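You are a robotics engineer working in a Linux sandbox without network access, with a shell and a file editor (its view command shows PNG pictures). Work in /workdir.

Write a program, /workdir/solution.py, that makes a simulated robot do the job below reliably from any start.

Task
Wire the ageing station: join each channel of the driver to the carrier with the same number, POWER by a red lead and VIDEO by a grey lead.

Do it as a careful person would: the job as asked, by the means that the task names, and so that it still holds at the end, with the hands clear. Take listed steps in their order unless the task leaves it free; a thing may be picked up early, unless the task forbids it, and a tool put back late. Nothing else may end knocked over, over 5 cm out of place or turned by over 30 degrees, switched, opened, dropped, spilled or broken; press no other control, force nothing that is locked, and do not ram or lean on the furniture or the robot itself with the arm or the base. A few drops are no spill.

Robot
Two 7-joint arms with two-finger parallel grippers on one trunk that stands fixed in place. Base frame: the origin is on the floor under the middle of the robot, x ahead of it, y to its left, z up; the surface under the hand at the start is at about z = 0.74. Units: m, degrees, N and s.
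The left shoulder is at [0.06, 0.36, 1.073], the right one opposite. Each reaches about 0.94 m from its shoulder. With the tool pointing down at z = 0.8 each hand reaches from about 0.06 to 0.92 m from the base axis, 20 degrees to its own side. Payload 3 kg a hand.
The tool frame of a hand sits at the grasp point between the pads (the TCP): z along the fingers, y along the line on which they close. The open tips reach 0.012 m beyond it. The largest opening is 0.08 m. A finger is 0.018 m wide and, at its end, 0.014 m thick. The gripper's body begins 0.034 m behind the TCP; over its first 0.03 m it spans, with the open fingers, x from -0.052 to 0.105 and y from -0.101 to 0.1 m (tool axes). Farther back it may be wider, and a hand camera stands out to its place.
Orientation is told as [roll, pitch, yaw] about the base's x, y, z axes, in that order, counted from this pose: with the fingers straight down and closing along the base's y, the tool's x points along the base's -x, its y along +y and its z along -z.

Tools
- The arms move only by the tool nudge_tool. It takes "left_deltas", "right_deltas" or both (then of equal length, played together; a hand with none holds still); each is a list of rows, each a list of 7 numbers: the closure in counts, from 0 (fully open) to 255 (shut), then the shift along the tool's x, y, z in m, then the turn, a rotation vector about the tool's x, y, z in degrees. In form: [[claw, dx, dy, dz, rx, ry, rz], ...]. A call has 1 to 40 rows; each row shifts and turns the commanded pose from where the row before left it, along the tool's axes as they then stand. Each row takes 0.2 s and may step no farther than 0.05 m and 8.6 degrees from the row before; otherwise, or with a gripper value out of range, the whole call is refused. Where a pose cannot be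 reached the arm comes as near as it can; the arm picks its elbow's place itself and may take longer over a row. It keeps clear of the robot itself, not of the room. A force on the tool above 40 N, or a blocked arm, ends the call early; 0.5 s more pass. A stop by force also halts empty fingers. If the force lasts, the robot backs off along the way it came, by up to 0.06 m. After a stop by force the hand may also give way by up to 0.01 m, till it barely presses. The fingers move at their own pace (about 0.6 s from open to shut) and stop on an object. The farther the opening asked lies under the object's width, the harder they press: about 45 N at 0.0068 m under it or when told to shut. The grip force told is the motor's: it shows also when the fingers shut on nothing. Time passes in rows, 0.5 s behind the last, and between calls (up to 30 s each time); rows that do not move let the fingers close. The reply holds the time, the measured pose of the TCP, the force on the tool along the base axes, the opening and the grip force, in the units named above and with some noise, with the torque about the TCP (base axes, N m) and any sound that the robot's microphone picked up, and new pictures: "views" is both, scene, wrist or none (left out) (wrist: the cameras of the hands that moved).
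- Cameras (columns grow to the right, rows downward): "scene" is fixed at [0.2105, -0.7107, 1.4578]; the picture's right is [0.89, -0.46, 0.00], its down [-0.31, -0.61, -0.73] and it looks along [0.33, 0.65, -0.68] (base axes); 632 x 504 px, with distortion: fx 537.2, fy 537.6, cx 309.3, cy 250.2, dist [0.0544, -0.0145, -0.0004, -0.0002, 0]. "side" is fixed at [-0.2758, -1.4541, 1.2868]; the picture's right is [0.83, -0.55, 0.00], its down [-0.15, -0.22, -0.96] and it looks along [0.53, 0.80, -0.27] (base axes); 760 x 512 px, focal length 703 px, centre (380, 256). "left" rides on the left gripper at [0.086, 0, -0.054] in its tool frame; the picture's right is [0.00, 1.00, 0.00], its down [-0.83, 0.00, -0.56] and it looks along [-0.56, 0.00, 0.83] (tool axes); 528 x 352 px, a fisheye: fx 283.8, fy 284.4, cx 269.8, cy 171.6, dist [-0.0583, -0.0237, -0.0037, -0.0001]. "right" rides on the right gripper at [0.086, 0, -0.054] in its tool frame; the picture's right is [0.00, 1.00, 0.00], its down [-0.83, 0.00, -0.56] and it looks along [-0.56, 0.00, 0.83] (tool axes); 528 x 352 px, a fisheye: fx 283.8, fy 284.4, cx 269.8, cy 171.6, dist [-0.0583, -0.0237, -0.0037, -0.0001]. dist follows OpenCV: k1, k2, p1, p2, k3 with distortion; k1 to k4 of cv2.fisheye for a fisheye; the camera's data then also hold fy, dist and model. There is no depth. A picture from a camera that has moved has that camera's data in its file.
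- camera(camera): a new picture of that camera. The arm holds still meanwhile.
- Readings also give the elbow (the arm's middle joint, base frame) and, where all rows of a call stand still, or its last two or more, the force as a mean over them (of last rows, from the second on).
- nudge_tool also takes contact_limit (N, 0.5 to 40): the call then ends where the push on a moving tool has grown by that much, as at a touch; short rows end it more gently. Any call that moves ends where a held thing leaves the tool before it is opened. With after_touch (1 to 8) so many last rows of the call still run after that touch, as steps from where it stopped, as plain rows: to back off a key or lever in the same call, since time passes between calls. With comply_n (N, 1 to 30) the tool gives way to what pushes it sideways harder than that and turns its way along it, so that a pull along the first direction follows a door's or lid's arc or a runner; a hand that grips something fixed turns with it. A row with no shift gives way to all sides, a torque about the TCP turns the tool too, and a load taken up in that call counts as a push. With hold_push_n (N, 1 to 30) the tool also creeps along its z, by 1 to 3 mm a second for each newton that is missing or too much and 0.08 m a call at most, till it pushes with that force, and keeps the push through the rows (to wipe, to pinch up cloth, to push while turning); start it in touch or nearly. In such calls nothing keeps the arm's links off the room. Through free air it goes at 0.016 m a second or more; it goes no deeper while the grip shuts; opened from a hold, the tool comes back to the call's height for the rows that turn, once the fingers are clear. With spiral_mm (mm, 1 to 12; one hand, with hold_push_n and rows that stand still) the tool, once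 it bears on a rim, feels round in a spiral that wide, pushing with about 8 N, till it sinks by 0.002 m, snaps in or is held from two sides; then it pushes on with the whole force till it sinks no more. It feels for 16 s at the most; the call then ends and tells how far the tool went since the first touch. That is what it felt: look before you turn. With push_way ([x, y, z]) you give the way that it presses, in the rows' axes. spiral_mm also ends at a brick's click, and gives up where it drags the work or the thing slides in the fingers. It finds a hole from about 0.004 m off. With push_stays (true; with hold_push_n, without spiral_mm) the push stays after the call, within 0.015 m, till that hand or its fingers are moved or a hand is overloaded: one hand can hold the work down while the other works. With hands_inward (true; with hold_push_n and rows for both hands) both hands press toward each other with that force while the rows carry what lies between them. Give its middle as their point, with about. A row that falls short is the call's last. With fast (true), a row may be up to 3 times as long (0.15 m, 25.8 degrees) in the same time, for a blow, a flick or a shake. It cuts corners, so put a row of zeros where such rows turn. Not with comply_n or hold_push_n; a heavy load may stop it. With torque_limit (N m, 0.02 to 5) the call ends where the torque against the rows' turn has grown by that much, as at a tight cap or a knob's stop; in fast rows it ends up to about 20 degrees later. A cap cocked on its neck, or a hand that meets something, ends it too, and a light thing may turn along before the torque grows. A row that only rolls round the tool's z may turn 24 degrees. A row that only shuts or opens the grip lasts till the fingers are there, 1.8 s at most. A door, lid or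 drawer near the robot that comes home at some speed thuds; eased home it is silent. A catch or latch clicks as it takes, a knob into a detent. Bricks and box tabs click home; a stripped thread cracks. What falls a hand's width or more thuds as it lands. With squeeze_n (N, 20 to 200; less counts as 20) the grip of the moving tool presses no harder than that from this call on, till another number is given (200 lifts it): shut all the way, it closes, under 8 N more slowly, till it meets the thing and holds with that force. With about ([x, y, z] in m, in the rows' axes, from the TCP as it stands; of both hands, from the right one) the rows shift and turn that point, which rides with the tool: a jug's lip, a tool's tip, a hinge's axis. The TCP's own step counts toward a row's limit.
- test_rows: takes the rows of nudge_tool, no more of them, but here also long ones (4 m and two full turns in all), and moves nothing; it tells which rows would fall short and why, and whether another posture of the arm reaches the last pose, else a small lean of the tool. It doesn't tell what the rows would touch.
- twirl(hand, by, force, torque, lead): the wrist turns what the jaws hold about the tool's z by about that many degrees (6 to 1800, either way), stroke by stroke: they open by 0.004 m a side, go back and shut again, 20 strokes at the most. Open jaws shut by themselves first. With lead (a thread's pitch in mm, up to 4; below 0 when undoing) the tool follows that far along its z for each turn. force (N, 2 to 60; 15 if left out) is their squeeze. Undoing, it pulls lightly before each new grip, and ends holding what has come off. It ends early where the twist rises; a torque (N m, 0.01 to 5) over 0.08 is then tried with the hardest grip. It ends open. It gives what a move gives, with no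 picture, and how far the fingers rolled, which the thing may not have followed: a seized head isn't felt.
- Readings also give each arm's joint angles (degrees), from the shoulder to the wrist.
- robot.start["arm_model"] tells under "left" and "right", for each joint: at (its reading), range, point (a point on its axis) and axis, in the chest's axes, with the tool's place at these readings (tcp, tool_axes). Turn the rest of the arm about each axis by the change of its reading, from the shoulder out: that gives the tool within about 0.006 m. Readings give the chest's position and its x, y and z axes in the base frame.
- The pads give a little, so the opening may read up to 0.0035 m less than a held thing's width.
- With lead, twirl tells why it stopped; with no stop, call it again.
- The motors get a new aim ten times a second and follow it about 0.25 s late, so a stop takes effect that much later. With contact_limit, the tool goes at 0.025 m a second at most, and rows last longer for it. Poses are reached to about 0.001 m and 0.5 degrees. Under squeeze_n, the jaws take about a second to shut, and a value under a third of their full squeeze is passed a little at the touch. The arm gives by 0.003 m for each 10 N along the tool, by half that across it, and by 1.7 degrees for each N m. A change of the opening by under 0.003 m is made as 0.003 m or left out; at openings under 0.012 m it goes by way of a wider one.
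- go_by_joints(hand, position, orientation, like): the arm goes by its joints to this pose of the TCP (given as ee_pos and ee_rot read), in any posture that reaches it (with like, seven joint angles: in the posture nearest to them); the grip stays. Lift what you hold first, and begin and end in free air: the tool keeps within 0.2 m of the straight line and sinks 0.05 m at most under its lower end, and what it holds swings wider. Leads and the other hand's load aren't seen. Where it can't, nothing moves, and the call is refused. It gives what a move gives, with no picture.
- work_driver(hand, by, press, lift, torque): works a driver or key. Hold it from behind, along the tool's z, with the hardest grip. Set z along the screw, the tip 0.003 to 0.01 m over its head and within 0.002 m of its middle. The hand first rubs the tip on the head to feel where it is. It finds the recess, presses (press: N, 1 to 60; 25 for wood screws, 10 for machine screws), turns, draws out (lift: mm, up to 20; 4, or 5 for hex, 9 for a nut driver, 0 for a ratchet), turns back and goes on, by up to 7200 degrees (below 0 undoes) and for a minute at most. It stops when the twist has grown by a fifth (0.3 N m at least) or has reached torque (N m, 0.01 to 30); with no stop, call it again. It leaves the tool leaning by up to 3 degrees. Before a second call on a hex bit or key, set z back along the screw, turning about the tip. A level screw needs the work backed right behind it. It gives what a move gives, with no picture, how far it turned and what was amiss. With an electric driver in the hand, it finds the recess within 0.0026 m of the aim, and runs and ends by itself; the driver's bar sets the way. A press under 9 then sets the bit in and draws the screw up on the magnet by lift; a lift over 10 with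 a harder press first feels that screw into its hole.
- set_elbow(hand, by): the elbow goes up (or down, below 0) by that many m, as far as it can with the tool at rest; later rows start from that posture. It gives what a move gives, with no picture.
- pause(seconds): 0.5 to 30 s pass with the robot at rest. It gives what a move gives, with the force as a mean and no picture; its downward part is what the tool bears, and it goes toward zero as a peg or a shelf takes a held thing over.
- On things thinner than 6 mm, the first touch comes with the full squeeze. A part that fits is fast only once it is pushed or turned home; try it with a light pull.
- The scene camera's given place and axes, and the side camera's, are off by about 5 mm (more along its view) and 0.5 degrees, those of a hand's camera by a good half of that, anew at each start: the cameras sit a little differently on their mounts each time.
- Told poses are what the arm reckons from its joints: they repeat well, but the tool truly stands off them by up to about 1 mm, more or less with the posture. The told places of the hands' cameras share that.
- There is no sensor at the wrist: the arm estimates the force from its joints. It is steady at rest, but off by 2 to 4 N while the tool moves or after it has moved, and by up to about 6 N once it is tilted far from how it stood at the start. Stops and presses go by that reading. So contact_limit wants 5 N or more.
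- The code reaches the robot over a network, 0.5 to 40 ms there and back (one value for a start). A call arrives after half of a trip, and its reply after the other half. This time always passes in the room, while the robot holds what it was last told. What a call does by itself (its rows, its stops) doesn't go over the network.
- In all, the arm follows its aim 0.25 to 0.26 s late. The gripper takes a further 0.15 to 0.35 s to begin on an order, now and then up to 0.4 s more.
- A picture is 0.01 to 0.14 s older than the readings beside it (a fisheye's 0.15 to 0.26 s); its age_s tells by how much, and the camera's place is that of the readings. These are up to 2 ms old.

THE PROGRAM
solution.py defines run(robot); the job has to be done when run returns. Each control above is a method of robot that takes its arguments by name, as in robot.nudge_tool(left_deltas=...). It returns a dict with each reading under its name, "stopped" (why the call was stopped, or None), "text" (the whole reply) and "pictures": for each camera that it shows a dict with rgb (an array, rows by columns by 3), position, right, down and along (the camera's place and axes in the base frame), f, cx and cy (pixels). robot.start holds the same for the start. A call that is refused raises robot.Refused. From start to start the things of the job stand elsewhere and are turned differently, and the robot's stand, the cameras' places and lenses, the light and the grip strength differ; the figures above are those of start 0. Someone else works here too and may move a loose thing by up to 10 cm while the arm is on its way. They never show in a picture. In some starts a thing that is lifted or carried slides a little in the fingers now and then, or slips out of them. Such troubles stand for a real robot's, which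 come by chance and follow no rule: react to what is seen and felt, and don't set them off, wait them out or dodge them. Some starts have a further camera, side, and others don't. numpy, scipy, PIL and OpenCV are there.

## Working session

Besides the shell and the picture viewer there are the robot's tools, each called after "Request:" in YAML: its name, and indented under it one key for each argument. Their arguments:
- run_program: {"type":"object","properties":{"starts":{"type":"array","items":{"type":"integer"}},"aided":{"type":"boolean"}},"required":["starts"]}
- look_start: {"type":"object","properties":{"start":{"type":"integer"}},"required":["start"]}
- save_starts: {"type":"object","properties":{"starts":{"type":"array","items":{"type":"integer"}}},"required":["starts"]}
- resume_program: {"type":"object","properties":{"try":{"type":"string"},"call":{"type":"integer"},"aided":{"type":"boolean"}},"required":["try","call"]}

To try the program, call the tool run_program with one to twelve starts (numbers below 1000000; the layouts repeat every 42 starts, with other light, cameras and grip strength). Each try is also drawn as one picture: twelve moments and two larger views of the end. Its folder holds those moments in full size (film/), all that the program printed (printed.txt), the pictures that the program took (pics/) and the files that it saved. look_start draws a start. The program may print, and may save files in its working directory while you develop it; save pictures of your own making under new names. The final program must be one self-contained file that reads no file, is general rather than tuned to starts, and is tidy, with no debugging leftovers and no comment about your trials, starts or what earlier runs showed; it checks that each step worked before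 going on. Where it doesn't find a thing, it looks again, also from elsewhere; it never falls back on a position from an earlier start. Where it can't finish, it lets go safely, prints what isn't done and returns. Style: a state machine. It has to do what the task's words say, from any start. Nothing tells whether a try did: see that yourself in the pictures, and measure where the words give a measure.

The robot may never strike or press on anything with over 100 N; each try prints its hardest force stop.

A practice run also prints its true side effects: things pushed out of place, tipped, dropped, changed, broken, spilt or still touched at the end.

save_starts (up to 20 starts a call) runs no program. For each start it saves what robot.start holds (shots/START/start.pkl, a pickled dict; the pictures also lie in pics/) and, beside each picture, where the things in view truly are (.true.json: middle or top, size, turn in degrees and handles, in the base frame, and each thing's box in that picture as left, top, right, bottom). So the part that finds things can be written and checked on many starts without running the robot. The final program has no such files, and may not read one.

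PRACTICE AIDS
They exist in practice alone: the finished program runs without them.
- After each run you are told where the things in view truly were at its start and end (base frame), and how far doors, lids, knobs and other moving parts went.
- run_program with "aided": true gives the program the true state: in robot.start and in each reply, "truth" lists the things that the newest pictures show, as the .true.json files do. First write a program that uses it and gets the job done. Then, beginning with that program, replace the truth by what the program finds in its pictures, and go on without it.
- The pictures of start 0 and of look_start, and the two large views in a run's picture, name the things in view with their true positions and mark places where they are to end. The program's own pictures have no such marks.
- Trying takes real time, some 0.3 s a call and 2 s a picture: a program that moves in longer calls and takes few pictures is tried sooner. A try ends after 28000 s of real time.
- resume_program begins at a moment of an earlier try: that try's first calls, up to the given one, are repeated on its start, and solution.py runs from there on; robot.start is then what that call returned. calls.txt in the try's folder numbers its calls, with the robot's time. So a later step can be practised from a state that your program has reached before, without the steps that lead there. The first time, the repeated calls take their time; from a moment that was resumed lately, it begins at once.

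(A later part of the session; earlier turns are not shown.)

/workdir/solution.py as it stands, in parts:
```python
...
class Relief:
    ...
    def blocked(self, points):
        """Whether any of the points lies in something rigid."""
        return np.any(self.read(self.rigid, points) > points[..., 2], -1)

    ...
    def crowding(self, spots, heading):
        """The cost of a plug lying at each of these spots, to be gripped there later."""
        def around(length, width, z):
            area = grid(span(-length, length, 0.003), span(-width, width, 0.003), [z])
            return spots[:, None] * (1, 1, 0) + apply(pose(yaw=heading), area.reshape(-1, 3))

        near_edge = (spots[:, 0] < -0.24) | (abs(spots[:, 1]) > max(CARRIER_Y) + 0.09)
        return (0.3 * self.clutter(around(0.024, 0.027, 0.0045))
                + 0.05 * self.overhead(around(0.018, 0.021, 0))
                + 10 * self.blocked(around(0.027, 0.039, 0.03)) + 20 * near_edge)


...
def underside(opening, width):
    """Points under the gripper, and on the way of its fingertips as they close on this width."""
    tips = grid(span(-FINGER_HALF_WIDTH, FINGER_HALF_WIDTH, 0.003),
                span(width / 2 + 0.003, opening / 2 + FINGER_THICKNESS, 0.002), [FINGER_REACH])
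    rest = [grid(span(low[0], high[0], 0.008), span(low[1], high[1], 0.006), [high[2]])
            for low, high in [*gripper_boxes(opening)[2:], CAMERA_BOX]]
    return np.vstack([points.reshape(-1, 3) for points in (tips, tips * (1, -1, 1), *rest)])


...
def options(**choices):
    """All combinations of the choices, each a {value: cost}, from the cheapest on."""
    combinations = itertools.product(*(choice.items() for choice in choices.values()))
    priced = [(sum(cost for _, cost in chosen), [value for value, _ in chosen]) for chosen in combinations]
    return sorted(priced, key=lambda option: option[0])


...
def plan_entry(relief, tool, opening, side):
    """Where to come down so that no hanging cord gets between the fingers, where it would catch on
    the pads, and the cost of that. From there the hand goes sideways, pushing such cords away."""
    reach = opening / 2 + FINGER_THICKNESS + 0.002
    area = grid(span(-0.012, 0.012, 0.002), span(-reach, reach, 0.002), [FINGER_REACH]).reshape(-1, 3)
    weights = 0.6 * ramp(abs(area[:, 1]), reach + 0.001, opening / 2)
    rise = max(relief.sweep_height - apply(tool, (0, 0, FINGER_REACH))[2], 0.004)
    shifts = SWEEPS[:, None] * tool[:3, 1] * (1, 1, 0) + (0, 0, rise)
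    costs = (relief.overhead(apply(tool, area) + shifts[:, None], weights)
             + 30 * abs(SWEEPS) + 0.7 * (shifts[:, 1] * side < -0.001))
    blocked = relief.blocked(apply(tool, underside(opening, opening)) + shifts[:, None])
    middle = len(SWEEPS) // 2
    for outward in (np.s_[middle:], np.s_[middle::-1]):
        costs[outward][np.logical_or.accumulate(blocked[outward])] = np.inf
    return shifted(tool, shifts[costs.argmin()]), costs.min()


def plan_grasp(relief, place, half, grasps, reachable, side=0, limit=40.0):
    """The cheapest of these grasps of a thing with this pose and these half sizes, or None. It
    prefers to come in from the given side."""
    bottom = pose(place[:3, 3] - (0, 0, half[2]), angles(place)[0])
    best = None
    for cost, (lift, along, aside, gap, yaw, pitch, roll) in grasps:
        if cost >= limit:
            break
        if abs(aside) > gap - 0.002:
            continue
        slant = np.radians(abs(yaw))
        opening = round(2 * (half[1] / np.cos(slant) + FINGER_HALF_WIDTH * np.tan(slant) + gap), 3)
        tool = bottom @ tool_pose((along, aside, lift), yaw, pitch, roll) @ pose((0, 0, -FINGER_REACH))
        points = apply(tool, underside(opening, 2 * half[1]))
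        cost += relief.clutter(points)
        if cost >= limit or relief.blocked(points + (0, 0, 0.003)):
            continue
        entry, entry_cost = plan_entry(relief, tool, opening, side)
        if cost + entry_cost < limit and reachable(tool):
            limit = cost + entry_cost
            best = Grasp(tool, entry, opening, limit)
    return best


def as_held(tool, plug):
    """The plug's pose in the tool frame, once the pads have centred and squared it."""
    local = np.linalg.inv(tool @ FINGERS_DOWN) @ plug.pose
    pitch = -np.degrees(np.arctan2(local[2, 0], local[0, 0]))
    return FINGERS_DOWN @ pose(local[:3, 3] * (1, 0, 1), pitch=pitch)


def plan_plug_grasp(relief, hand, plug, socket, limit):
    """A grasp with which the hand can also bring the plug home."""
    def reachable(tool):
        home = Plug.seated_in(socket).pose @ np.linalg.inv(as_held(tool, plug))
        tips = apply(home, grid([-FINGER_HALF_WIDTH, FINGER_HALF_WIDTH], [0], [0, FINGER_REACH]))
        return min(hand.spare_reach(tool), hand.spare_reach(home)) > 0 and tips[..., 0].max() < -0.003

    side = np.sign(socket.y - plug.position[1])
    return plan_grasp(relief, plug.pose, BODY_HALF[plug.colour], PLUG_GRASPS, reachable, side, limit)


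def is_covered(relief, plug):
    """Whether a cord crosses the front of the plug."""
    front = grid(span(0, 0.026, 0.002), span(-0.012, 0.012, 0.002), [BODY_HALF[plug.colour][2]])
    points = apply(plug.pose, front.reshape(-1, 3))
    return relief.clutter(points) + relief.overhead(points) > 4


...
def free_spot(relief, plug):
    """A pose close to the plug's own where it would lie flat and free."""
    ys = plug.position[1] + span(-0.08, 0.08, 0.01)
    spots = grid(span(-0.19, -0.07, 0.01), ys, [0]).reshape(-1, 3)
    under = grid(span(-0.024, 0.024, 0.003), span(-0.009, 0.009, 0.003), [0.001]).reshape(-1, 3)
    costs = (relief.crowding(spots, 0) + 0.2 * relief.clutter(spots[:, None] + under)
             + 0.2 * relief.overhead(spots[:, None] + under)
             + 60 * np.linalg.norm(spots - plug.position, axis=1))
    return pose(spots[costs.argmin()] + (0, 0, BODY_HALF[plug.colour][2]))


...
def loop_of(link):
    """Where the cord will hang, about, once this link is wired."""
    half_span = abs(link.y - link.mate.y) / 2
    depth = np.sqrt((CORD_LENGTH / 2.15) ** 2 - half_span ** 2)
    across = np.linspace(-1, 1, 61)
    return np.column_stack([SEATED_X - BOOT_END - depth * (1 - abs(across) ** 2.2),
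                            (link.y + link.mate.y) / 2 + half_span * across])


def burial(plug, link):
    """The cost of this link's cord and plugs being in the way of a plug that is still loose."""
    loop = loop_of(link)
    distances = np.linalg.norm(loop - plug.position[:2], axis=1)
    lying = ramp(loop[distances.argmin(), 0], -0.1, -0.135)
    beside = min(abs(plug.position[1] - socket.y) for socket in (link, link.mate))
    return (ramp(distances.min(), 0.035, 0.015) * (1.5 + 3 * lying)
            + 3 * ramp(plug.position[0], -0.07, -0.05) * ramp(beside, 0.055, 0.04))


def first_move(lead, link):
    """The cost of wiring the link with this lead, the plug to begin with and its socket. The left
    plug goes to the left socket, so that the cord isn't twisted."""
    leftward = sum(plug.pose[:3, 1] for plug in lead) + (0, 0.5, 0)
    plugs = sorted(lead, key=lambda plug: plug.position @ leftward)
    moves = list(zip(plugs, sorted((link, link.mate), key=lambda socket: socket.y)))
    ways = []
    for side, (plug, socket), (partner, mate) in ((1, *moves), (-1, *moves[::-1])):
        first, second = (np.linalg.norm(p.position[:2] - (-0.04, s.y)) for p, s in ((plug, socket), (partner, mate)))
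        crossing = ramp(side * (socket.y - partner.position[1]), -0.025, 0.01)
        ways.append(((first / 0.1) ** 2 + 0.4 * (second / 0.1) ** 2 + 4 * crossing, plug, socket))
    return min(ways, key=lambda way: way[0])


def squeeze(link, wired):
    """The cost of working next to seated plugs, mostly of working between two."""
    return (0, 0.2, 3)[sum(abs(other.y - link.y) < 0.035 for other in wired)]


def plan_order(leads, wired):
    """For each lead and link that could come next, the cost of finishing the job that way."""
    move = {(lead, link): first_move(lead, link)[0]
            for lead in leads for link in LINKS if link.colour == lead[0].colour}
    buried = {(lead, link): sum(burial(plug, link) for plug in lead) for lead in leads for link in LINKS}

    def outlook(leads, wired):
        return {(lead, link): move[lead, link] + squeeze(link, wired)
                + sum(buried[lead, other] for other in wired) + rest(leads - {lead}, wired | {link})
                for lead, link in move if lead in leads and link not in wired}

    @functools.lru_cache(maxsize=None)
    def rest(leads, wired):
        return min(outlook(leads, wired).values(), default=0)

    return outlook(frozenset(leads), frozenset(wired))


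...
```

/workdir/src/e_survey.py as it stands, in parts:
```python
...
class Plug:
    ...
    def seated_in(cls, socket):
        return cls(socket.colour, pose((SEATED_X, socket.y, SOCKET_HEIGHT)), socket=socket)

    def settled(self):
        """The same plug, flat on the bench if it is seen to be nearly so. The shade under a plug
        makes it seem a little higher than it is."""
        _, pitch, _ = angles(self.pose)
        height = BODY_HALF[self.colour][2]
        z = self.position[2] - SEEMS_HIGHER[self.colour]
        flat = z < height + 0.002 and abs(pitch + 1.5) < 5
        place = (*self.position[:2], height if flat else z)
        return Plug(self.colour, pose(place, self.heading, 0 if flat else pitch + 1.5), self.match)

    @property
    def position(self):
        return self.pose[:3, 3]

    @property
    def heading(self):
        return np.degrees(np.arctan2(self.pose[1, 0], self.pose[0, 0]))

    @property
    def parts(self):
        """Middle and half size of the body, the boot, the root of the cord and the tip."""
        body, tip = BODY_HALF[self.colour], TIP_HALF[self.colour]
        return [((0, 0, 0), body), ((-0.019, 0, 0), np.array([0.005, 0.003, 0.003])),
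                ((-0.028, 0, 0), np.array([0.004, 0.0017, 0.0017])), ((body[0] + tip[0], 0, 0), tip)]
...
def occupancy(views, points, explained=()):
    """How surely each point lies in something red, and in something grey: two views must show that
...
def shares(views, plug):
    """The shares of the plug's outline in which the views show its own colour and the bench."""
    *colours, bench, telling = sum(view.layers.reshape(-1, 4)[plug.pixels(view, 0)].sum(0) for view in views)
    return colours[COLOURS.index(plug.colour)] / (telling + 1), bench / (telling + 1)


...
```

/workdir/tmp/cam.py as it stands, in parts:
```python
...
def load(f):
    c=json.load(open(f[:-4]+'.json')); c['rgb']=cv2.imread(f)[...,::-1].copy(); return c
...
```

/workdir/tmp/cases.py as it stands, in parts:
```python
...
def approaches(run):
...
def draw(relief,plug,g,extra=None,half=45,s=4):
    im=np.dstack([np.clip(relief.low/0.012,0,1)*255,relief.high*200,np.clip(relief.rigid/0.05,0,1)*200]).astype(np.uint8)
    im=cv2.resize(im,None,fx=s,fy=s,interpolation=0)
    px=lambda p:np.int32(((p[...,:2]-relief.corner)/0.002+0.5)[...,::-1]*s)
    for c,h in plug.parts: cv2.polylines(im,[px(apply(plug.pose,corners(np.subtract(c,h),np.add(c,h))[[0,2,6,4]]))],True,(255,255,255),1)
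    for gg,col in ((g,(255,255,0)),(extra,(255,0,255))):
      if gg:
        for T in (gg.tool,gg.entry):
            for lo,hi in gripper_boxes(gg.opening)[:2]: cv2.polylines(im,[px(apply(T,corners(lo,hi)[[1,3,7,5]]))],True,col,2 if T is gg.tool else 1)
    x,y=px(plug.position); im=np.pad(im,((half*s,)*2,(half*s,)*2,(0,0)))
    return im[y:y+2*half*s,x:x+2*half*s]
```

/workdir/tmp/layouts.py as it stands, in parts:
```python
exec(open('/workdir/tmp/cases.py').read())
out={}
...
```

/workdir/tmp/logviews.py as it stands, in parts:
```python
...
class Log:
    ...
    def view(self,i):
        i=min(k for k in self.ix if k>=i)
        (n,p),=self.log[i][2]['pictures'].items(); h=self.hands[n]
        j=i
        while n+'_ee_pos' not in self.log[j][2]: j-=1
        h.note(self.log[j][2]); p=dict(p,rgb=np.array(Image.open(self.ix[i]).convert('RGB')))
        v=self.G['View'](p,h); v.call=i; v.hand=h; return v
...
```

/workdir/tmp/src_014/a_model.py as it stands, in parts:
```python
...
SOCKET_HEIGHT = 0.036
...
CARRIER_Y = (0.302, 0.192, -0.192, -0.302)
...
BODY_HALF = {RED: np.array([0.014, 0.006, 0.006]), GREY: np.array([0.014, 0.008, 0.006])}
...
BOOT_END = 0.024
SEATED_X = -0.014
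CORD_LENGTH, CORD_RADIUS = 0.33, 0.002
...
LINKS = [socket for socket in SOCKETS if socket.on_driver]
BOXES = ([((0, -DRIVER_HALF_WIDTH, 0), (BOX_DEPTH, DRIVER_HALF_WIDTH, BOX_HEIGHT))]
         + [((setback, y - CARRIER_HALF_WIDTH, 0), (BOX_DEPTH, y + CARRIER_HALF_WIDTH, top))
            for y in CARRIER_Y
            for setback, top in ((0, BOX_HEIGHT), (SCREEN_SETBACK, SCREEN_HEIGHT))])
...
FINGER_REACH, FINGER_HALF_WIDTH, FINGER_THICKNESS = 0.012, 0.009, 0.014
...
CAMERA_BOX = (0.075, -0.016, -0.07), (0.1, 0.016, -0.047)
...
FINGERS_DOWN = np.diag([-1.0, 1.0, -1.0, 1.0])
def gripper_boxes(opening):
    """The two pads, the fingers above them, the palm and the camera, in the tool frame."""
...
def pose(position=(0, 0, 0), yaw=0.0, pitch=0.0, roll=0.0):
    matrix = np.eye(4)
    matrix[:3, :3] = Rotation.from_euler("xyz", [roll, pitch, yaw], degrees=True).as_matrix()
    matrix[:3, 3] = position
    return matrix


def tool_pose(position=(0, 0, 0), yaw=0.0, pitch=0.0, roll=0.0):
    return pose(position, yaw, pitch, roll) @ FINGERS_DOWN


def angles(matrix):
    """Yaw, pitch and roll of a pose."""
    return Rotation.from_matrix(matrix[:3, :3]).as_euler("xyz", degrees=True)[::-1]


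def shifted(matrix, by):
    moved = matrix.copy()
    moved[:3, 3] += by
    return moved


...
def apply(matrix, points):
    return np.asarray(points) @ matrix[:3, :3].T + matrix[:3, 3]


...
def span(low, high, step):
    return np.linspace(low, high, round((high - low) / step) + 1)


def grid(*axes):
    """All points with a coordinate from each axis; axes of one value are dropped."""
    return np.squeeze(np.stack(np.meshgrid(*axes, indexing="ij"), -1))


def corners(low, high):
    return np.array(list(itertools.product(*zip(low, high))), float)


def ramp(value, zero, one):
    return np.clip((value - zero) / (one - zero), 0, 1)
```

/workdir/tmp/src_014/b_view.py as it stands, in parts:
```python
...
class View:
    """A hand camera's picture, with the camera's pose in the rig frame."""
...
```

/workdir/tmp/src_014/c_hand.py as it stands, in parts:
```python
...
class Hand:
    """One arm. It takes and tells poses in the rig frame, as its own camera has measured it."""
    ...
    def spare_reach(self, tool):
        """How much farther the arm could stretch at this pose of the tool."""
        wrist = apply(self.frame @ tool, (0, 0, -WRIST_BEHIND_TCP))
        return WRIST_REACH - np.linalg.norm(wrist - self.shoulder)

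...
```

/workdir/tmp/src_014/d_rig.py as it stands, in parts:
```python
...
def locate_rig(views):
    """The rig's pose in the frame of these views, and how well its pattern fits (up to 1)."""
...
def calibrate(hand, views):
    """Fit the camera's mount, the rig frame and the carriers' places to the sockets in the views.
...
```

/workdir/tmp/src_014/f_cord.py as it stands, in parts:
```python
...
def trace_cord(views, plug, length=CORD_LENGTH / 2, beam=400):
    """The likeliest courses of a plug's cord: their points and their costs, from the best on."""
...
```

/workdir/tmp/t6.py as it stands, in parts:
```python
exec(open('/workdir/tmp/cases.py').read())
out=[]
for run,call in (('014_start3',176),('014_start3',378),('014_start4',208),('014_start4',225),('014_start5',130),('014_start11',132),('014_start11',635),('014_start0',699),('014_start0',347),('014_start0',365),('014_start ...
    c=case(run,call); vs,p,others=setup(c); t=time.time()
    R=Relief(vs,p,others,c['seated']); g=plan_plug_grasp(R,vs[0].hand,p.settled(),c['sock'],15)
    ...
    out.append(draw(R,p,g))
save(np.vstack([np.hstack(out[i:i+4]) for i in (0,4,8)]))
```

View /workdir/tmp/m.png

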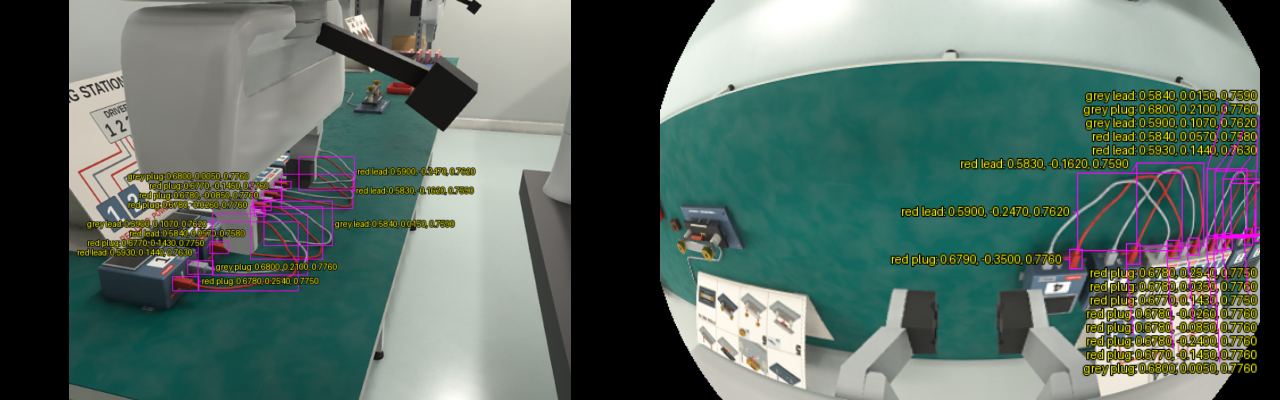

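```bash
cd /workdir && cat > src/g_grasp.py <<'EOF'


# ---------------------------------------------------------------- planning a grasp

class Relief:
    """What stands in the way around a plug, as three maps of heights: the rigid things, the leads
    when they are pressed down, and the cords that hang in the air."""

    CELL = 0.002

    def __init__(self, views, target, others, seated):
        self.corner = np.array([-0.34, target.position[1] - 0.17])
        self.sweep_height = target.settled().top + 0.0025
        xs, ys = (start + self.CELL * np.arange(n) for start, n in zip(self.corner, (260, 170)))
        self.ground = grid(xs, ys, [0])
        self.rigid, self.low, self.raised = np.zeros((3, len(xs), len(ys)))
        levels = np.arange(-0.012, 0.067, 0.003)
        solid = occupancy(views, grid(xs, ys, levels), [target, *others]).max(-1) > 0.5
        upright = np.pad(np.ones((1, 1, 3)), ((1, 1), (1, 1), (0, 0)))
        for row, column, run in ndimage.find_objects(ndimage.label(solid, upright)[0]):
            if levels[run][-1] > 0.001:
                self.low[row, column] = 2 * CORD_RADIUS
            if levels[run].mean() > 0.007:
                self.raised[row, column] = levels[run].mean()
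        self.sort_out(views, target, seated)
        for low, high in BOXES:
            inside = np.all((self.ground > np.subtract(low, 0.003)) & (self.ground < np.add(high, 0.003)), -1)
            self.rigid[inside] = np.maximum(self.rigid[inside], high[2] + 0.001)
        for plug in [*map(Plug.settled, others), *map(Plug.seated_in, seated)]:
            heights = self.rigid if plug.socket else self.low
            for centre, half in plug.parts:
                inside = self.under(plug, centre, half)
                heights[inside] = np.maximum(heights[inside], apply(plug.pose, centre)[2] + half[2])

    def sort_out(self, views, target, seated):
        """The plug and its own cord aren't in the way. A cord above the plug hardly stands out
        from it, so there the cords are followed from their sockets instead."""
        own = trace_cord(views, target, 0.08, 100)[0][0]
        for heights in (self.low, self.raised):
            cv2.polylines(heights, [np.int32(self.cells(own)[:, ::-1])], False, 0, 3)
        traced = np.zeros_like(self.raised)
        for socket in seated:
            if abs(socket.y - target.position[1]) < 0.13:
                path = trace_cord(views, Plug.seated_in(socket), beam=100)[0][0]
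                cells = self.cells(path)[:, ::-1].tolist()
                for start, end, height in zip(cells, cells[1:], path[1:, 2]):
                    cv2.line(traced, start, end, height * (height > 0.007), 2)
        for part in target.parts:
            inside = self.under(target, *part)
            self.low[inside], self.raised[inside] = 0, traced[inside]

    def under(self, plug, centre, half):
        local = apply(np.linalg.inv(plug.pose), self.ground + (0, 0, plug.position[2]))
        return np.all(abs(local - centre)[..., :2] < half[:2] + 0.001, -1)

    def cells(self, points):
        return np.rint((points[..., :2] - self.corner) / self.CELL).astype(int)

    def read(self, layer, points):
        rows, columns = np.moveaxis(np.clip(self.cells(points), 0, np.subtract(layer.shape, 1)), -1, 0)
        return layer[rows, columns]

    def blocked(self, points):
        """Whether any of the points lies in something rigid."""
        return np.any(self.read(self.rigid, points) > points[..., 2], -1)

    def clutter(self, points):
        """A cost of about 1 for each point that lies well inside a lead."""
        return ramp(self.read(self.low, points) - points[..., 2], -0.0005, 0.0035).sum(-1)

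    def overhead(self, points):
        """How many of the points have a cord hanging above them."""
        return (self.read(self.raised, points) > 0).sum(-1)

    def crowding(self, spots, heading):
        """The cost of a plug lying at each of these spots, to be gripped there later."""
        def around(length, width, z):
            area = grid(span(-length, length, 0.003), span(-width, width, 0.003), [z])
            return spots[:, None] * (1, 1, 0) + apply(pose(yaw=heading), area.reshape(-1, 3))

        near_edge = (spots[:, 0] < -0.24) | (abs(spots[:, 1]) > max(CARRIER_Y) + 0.09)
        return (0.3 * self.clutter(around(0.015, 0.027, 0.0045))
                + 0.25 * self.overhead(around(0.015, 0.015, 0)) + 0.05 * self.overhead(around(0.024, 0.027, 0))
                + 10 * self.blocked(around(0.027, 0.039, 0.03)) + 20 * near_edge)


@functools.lru_cache(maxsize=None)
def underside(opening, width):
    """Points under the gripper, and on the way of its fingertips as they close on this width."""
    tips = grid(span(-FINGER_HALF_WIDTH, FINGER_HALF_WIDTH, 0.003),
                span(width / 2 + 0.003, opening / 2 + FINGER_THICKNESS, 0.002), [FINGER_REACH])
    rest = [grid(span(low[0], high[0], 0.008), span(low[1], high[1], 0.006), [high[2]])
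            for low, high in [*gripper_boxes(opening)[2:], CAMERA_BOX]]
    return np.vstack([points.reshape(-1, 3) for points in (tips, tips * (1, -1, 1), *rest)])


@dataclass
class Grasp:
    tool: np.ndarray
    entry: np.ndarray
    opening: float
    leeway: float
    cost: float


def options(**choices):
    """All combinations of the choices, each a {value: cost}, from the cheapest on."""
    combinations = itertools.product(*(choice.items() for choice in choices.values()))
    priced = [(sum(cost for _, cost in chosen), [value for value, _ in chosen]) for chosen in combinations]
    return sorted(priced, key=lambda option: option[0])


def both_ways(costs):
    return {sign * value: cost for value, cost in costs.items() for sign in (1, -1)}


PLUG_GRASPS = options(lift={0.002: 0, 0.0035: 0.3, 0.005: 0.8, 0.0065: 2},
                      along={-0.002: 0, -0.006: 0.6, 0.0: 0.4, -0.009: 2},
                      aside=both_ways({0: 0, 0.0025: 0.6}), gap={0.005: 0, 0.0025: 0.5},
                      yaw=both_ways({0: 0, 8: 0.8, 16: 2.2}),
                      pitch={0: 0, -7: 0.5, -14: 1.1, -21: 2, 8: 1},
                      roll=both_ways({0: 0, 3: 0.8, 6: 2}))
CORD_GRASPS = options(lift={0: 0}, along={0: 0},
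                      aside=both_ways({0: 0, 0.002: 0.5}), gap={0.006: 0, 0.004: 0.7},
                      yaw=both_ways({0: 0, 20: 0.8, 40: 2}),
                      pitch={0: 0, -8: 0.8, -15: 2}, roll={0: 0})
SWEEPS = np.arange(-0.045, 0.046, 0.003)
STRIP = grid(span(-0.012, 0.012, 0.002), span(-0.08, 0.08, 0.002), [FINGER_REACH]).reshape(-1, 3)
STRIP_POINTS_PER_CORD = 30


def plan_entry(relief, tool, opening, side):
    """Where to come down so that no hanging cord gets between the fingers, where it would catch on
    the pads, and the cost of that. From there the hand goes sideways, pushing such cords away."""
    inner, outer = opening / 2, opening / 2 + FINGER_THICKNESS + 0.002

    def meeting(offsets):
        return np.interp(offsets, [inner + 0.002, inner + 0.009, outer - 0.003, outer], [18, 2.5, 2, 0])

    heights = relief.read(relief.raised, apply(tool, STRIP))
    offsets, high = STRIP[heights > 0, 1], heights[heights > 0] > relief.sweep_height + 0.002
    at_entry = offsets - SWEEPS[:, None]
    pushed = np.maximum(outer - np.sign(at_entry) * offsets, 0)
    cords = np.where(high, meeting(abs(at_entry)) + 2.5 * (pushed / 0.026) ** 2, meeting(abs(offsets) + 0.005))
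    points = apply(tool, underside(opening, opening))
    rise = max(relief.sweep_height - points[:, 2].min(), 0.004)
    shifts = SWEEPS[:, None] * tool[:3, 1] * (1, 1, 0) + (0, 0, rise)
    costs = cords.sum(1) / STRIP_POINTS_PER_CORD + 20 * abs(SWEEPS) + 0.7 * (shifts[:, 1] * side < -0.001)
    blocked = relief.blocked(points + shifts[:, None]) | (relief.clutter(points + shifts[:, None]) > 1)
    middle = len(SWEEPS) // 2
    for outward in (np.s_[middle:], np.s_[middle::-1]):
        costs[outward][np.logical_or.accumulate(blocked[outward])] = np.inf
    return shifted(tool, shifts[costs.argmin()]), costs.min()


def plan_grasp(relief, place, half, grasps, reachable, limit, side=0):
    """The cheapest of these grasps of a thing with this pose and these half sizes, or None. It
    prefers to come in from the given side."""
    bottom = pose(place[:3, 3] - (0, 0, half[2]), angles(place)[0])
    best = None
    for cost, (lift, along, aside, gap, yaw, pitch, roll) in grasps:
        if cost >= limit:
            break
        if abs(aside) > gap - 0.002:
            continue
        slant = np.radians(abs(yaw))
        opening = round(2 * (half[1] / np.cos(slant) + FINGER_HALF_WIDTH * np.tan(slant) + gap), 3)
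        tool = bottom @ tool_pose((along, aside, lift), yaw, pitch, roll) @ pose((0, 0, -FINGER_REACH))
        points = apply(tool, underside(opening, 2 * half[1]))
        cost += relief.clutter(points)
        if cost >= limit or relief.blocked(points + (0, 0, 0.003)):
            continue
        entry, entry_cost = plan_entry(relief, tool, opening, side)
        if cost + entry_cost < limit and reachable(tool):
            limit = cost + entry_cost
            best = Grasp(tool, entry, opening, max(half[2] + 0.001 - lift, 0.0015), limit)
    return best


def as_held(tool, plug):
    """The plug's pose in the tool frame, once the pads have centred and squared it."""
    local = np.linalg.inv(tool @ FINGERS_DOWN) @ plug.pose
    pitch = -np.degrees(np.arctan2(local[2, 0], local[0, 0]))
    return FINGERS_DOWN @ pose(local[:3, 3] * (1, 0, 1), pitch=pitch)


def plan_plug_grasp(relief, hand, plug, socket, limit):
    """A grasp with which the hand can also bring the plug home."""
    def reachable(tool):
        home = Plug.seated_in(socket).pose @ np.linalg.inv(as_held(tool, plug))
        tips = apply(home, grid([-FINGER_HALF_WIDTH, FINGER_HALF_WIDTH], [0], [0, FINGER_REACH]))
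        return min(hand.spare_reach(tool), hand.spare_reach(home)) > 0 and tips[..., 0].max() < -0.003

    side = np.sign(socket.y - plug.position[1])
    return plan_grasp(relief, plug.pose, BODY_HALF[plug.colour], PLUG_GRASPS, reachable, limit, side)


def is_covered(relief, plug):
    """Whether a cord crosses the front of the plug."""
    front = grid(span(0, 0.026, 0.002), span(-0.012, 0.012, 0.002), [0])
    return relief.overhead(apply(plug.pose, front.reshape(-1, 3))) > 4


def plan_cord_grasp(relief, hand, plug):
    """A grasp of the plug's own cord where that lies low, as close to the plug as there is room."""
    path, best = plug.cord[0][0], None
    for index in range(1, 16, 2):
        way = path[index - 1] - path[index + 1]
        place = pose(at_bench(path[index]), np.degrees(np.arctan2(way[1], way[0])))
        farther = 0.25 * index + 300 * max(path[index, 2] - 0.006, 0)
        grasp = plan_grasp(relief, place, np.full(3, CORD_RADIUS), CORD_GRASPS,
                           lambda tool: hand.spare_reach(tool) > 0, (best.cost if best else 30) - farther)
        if grasp:
            best = replace(grasp, cost=grasp.cost + farther)
    return best


def at_bench(point):
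    return np.array([*point[:2], max(point[2] - 0.006, CORD_RADIUS)])


def plan_pull(relief, plug, tool, socket):
    """The shift of a hand on the plug's cord that draws the plug to a freer place, and if it can,
    nearer to its socket."""
    way = (tool[:3, 3] - plug.position) * (1, 1, 0)
    lever = np.linalg.norm(way)
    lengths, turns = grid([0.03, 0.045, 0.06, 0.08], [0, -20, 20, -45, 45, -70, 70]).reshape(-1, 2).T
    shifts = np.array([apply(pose(yaw=turn), way * length / lever) for length, turn in zip(lengths, turns)])
    towed = way + shifts
    spots = plug.position + towed * (1 - lever / np.linalg.norm(towed, axis=1, keepdims=True))
    fingers = apply(tool, underside(0.004, 0.004)) + (0, 0, 0.001)
    tracks = fingers + shifts[:, None, None] * span(0.2, 1, 0.2)[:, None, None]
    costs = (relief.crowding(spots, plug.heading) + 0.02 * relief.clutter(tracks).sum(1)
             + 20 * relief.blocked(tracks).any(1) + 50 * lengths + 0.02 * abs(turns)
             + 100 * np.maximum(abs(spots[:, 1] - socket.y) - 0.15, 0))
    return shifts[costs.argmin()]


def free_spot(relief, plug):
    """A pose close to the plug's own where it would lie flat and free."""
    ys = plug.position[1] + span(-0.08, 0.08, 0.01)
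    spots = grid(span(-0.19, -0.07, 0.01), ys, [0]).reshape(-1, 3)
    under = grid(span(-0.024, 0.024, 0.003), span(-0.009, 0.009, 0.003), [0.001]).reshape(-1, 3)
    costs = (relief.crowding(spots, 0) + 0.3 * relief.clutter(spots[:, None] + under)
             + 60 * np.linalg.norm(spots - plug.position, axis=1))
    return pose(spots[costs.argmin()] + (0, 0, BODY_HALF[plug.colour][2]))


# ---------------------------------------------------------------- planning the order

def loop_of(link):
    """Where the cord will hang, about, once this link is wired."""
    half_span = abs(link.y - link.mate.y) / 2
    depth = np.sqrt((CORD_LENGTH / 2.15) ** 2 - half_span ** 2)
    across = np.linspace(-1, 1, 61)
    return np.column_stack([SEATED_X - BOOT_END - depth * (1 - across ** 2),
                            (link.y + link.mate.y) / 2 + half_span * across])


def burial(plug, link):
    """The cost of this link's cord and plugs being in the way of a plug that is still loose."""
    distance = np.linalg.norm(loop_of(link) - plug.position[:2], axis=1).min()
    beside = min(abs(plug.position[1] - socket.y) for socket in (link, link.mate))
    return (10 * ramp(distance, 0.04, 0.008) ** 2
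            + 3 * ramp(plug.position[0], -0.07, -0.05) * ramp(beside, 0.055, 0.04))


def handiness(hand, plug, socket):
    """The hand's spare reach for this move. A plug that it can't bring home it can still draw nearer."""
    at_plug, at_socket = (hand.spare_reach(tool_pose(place))
                          for place in (plug.position, (0, socket.y, SOCKET_HEIGHT)))
    return min(at_plug, max(at_socket, -0.08))


def first_move(lead, link, hands):
    """The cost of wiring the link with this lead, the plug to begin with and its socket. The left
    plug goes to the left socket, so that the cord isn't twisted. The first move must not drag the
    other plug far, nor hang the cord above it."""
    leftward = sum(plug.pose[:3, 1] for plug in lead) + (0, 0.5, 0)
    plugs = sorted(lead, key=lambda plug: plug.position @ leftward)
    moves = list(zip(plugs, sorted((link, link.mate), key=lambda socket: socket.y)))
    stretch = sum(np.interp(max(handiness(hand, *move) for hand in hands), [-0.08, -0.06, -0.015], [50, 5, 0])
                  for move in moves)
    ways = []
    for side, (plug, socket), (partner, mate) in ((1, *moves), (-1, *moves[::-1])):
        first = np.linalg.norm(plug.position[:2] - (-0.04, socket.y))
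        second = np.linalg.norm(partner.position[:2] - (-0.04, mate.y))
        crossing = ramp(side * (socket.y - partner.position[1]), -0.07, -0.01) ** 2
        swinging = ramp(first, 0.12, 0.25) * ramp(partner.position[0], -0.12, -0.07)
        cost = (first / 0.25) ** 6 + (first ** 2 + second ** 2) / 0.09 + 10 * crossing + 3 * swinging
        ways.append((cost + stretch, plug, socket))
    return min(ways, key=lambda way: way[0])


def squeeze(link, wired):
    """The cost of working next to seated plugs, mostly of working between two."""
    return (0, 0.2, 3)[sum(abs(other.y - link.y) < 0.035 for other in wired)]


def plan_order(leads, wired, hands):
    """For each lead and link that could come next, the cost of finishing the job that way."""
    move = {(lead, link): first_move(lead, link, hands)[0]
            for lead in leads for link in LINKS if link.colour == lead[0].colour}
    buried = {(lead, link): sum(burial(plug, link) for plug in lead) for lead in leads for link in LINKS}

    def outlook(leads, wired):
        return {(lead, link): move[lead, link] + squeeze(link, wired)
                + sum(buried[lead, other] for other in wired) + rest(leads - {lead}, wired | {link})
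                for lead, link in move if lead in leads and link not in wired}

    @functools.lru_cache(maxsize=None)
    def rest(leads, wired):
        return min(outlook(leads, wired).values(), default=0)

    return outlook(frozenset(leads), frozenset(wired))
EOF
python3 - <<'EOF'
import re
p='/workdir/src/e_survey.py'; s=open(p).read()
s=s.replace('''    @property
    def parts(self):''','''    @property
    def top(self):
        return apply(self.pose, corners(-BODY_HALF[self.colour], BODY_HALF[self.colour]))[:, 2].max()

    @property
    def parts(self):''')
open(p,'w').write(s)
p='/workdir/tmp/cases.py'; s=open(p).read()
s=s.replace('relief.high*200','(relief.raised>0)*np.where(relief.raised>relief.sweep_height+0.002,230,110)')
open(p,'w').write(s)
EOF
cat tmp/layouts.py; python3 tmp/t6.py
```

```text
exec(open('/workdir/tmp/cases.py').read())
out={}
for f in sorted(glob.glob('/workdir/runs/*/notes.txt')):
    for l in open(f):
        if ' overview: 16+0' in l: out[int(f.split('start')[1].split('/')[0])%42]=parse_plugs(l); break
V=pickle.load(open('/workdir/tmp/views.pkl','rb')); print(sorted(out),sorted(V))
for s in V:
    if s not in out:
        ps=find_plugs(load_views(s),-0.5,0.5); print(s,len(ps))
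        if len(ps)==16: out[s]=ps
res={}
for s,ps in out.items():
    leads=[pair for c in COLOURS for pair in pair_up([p for p in ps if p.colour==c],lambda a,b:np.linalg.norm(a.position-b.position)*100)[1]]
    res[s]=[[(p.colour,p.pose) for p in l] for l in leads]
pickle.dump(res,open('/workdir/tmp/layouts.pkl','wb')); print(sorted(res))
014_start3 176 r(-88,-35,6.2 y13 p-2 r-4 m0.81) 1.2s c2.1 (-90,-36,17.0 y14 p0 r0) sweep 18
014_start3 378 g(-70,-316,7.7 y-21 p-4 r-4 m0.71) 1.5s c3.8 (-76,-314,17.0 y-21 p0 r0) sweep 12
014_start4 208 r(-113,-59,6.2 y-22 p-1 r-1 m0.80) 1.7s c2.7 (-116,-59,17.0 y-22 p0 r0) sweep 21
014_start4 225 r(-109,-66,6.2 y-38 p0 r-3 m0.79) 3.5s c4.2 (-114,-62,17.0 y-38 p0 r0) sweep 24
014_start5 130 r(-129,-202,7.1 y11 p-2 r5 m0.80) 2.0s c3.2 (-135,-206,17.0 y11 p0 r0) sweep 0
014_start11 132 r(-148,145,7.4 y18 p-6 r-1 m0.78) 1.4s c1.0 (-150,145,17.0 y19 p0 r0) sweep 6
014_start11 635 g(-132,197,6.1 y-52 p0 r0 m0.77) 1.4s c0.6 (-136,202,14.0 y-53 p0 r0) sweep 0
014_start0 699 r(-84,-40,6.6 y54 p4 r-7 m0.77) 8.2s c11.4 (-84,-41,18.3 y54 p0 r0) sweep 0
014_start0 347 r(-140,223,6.7 y58 p0 r-4 m0.81) 4.5s c5.3 (-141,224,17.0 y58 p0 r0) sweep 18
014_start0 365 r(-141,223,7.1 y58 p0 r-4 m0.81) 4.1s c5.0 (-141,224,17.0 y58 p0 r0) sweep 18
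014_start2 359 g(-67,-165,7.7 y0 p-3 r-6 m0.67) 8.6s c5.1 (-69,-166,14.0 y-0 p0 r0) sweep 33
014_start7 204 g(-84,68,6.9 y0 p-2 r2 m0.71) 2.4s c2.9 (-87,69,17.0 y0 p0 r0) sweep 27
```

View /workdir/tmp/m.png

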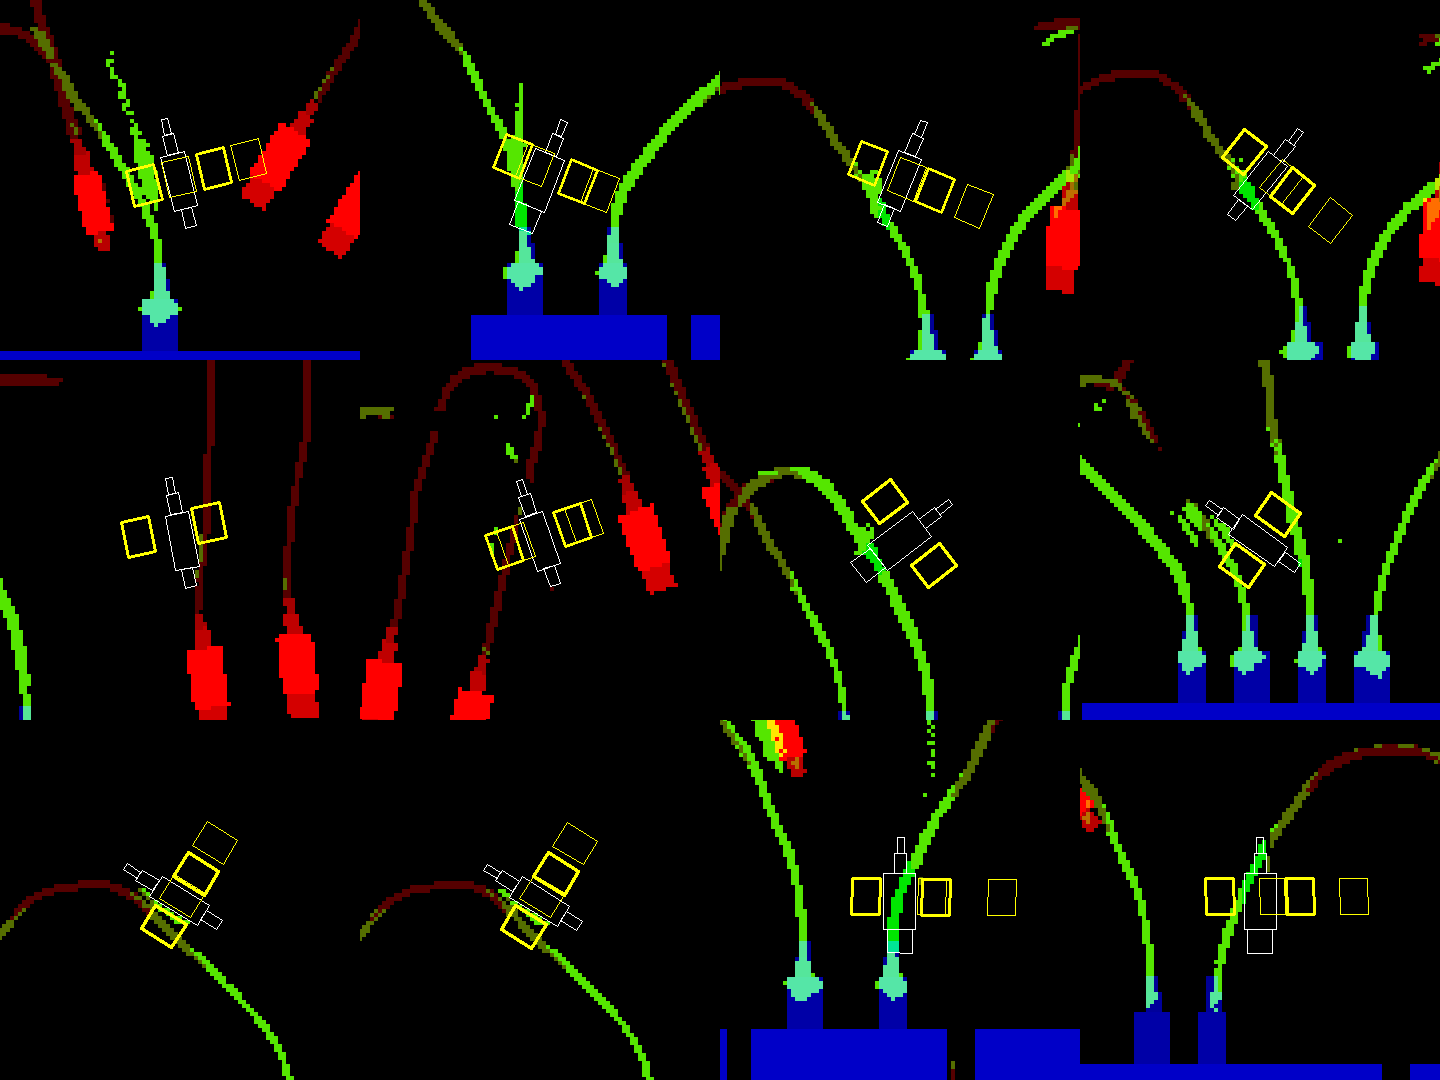

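```bash
cd /workdir && cat > tmp/t15.py <<'EOF'
exec(open('/workdir/tmp/cases.py').read())
sc=[]
for s in range(42):
    st=pickle.load(open(f'/workdir/shots/{s}/start.pkl','rb'))
    class R: start=st
    hs=[Hand(R,n) for n in('left','right')]
    rig,score=locate_rig([View(st['pictures'][h.name],h) for h in hs]); sc.append(score)
print(np.round(sorted(sc),2))
for run in ('014_start0','014_start7','014_start11','014_start3'):
    L=Log('/workdir/runs/'+run,globals())
    end=int([l for l in L.notes if ' calibrate:' in l][-1].split()[0].split('-')[1])
    print(run,[calibrate(h,[L.view(i) for i in L.ix if 0<i<=end and L.log[i][1].get('camera')==n]) for n,h in L.hands.items()])
    L=Log('/workdir/runs/'+run,globals())
    r=np.array([shares([L.view(c['b'])],c['plug']) for c in approaches(run)]); print(np.sort(r[:,0]).round(2)[:6],np.sort(r[:,1]).round(2)[-6:])
EOF
python3 tmp/t15.py
```

```text
[0.34 0.37 0.39 0.4  0.41 0.45 0.46 0.46 0.46 0.47 0.48 0.49 0.49 0.5  0.5  0.51 0.52 0.53 0.53 0.54 0.55 0.56 0.56 0.57 0.58 0.58 0.58 0.6  0.61 0.62 0.63 0.63 0.65 0.65 0.67 0.67 0.68 0.69 0.69
 0.69 0.7  0.76]
014_start0 [44, 40]
[0.62 0.73 0.79 0.83 0.84 0.85] [0.11 0.12 0.12 0.13 0.13 0.14]
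014_start7 [44, 44]
[0.66 0.68 0.85 0.86 0.86 0.88] [0.09 0.1  0.1  0.1  0.11 0.12]
014_start11 [46, 48]
[0.51 0.83 0.83 0.84 0.84 0.85] [0.1  0.1  0.12 0.12 0.14 0.15]
014_start3 [44, 46]
[0.63 0.75 0.83 0.84 0.87 0.88] [0.1  0.11 0.11 0.11 0.12 0.12]
```

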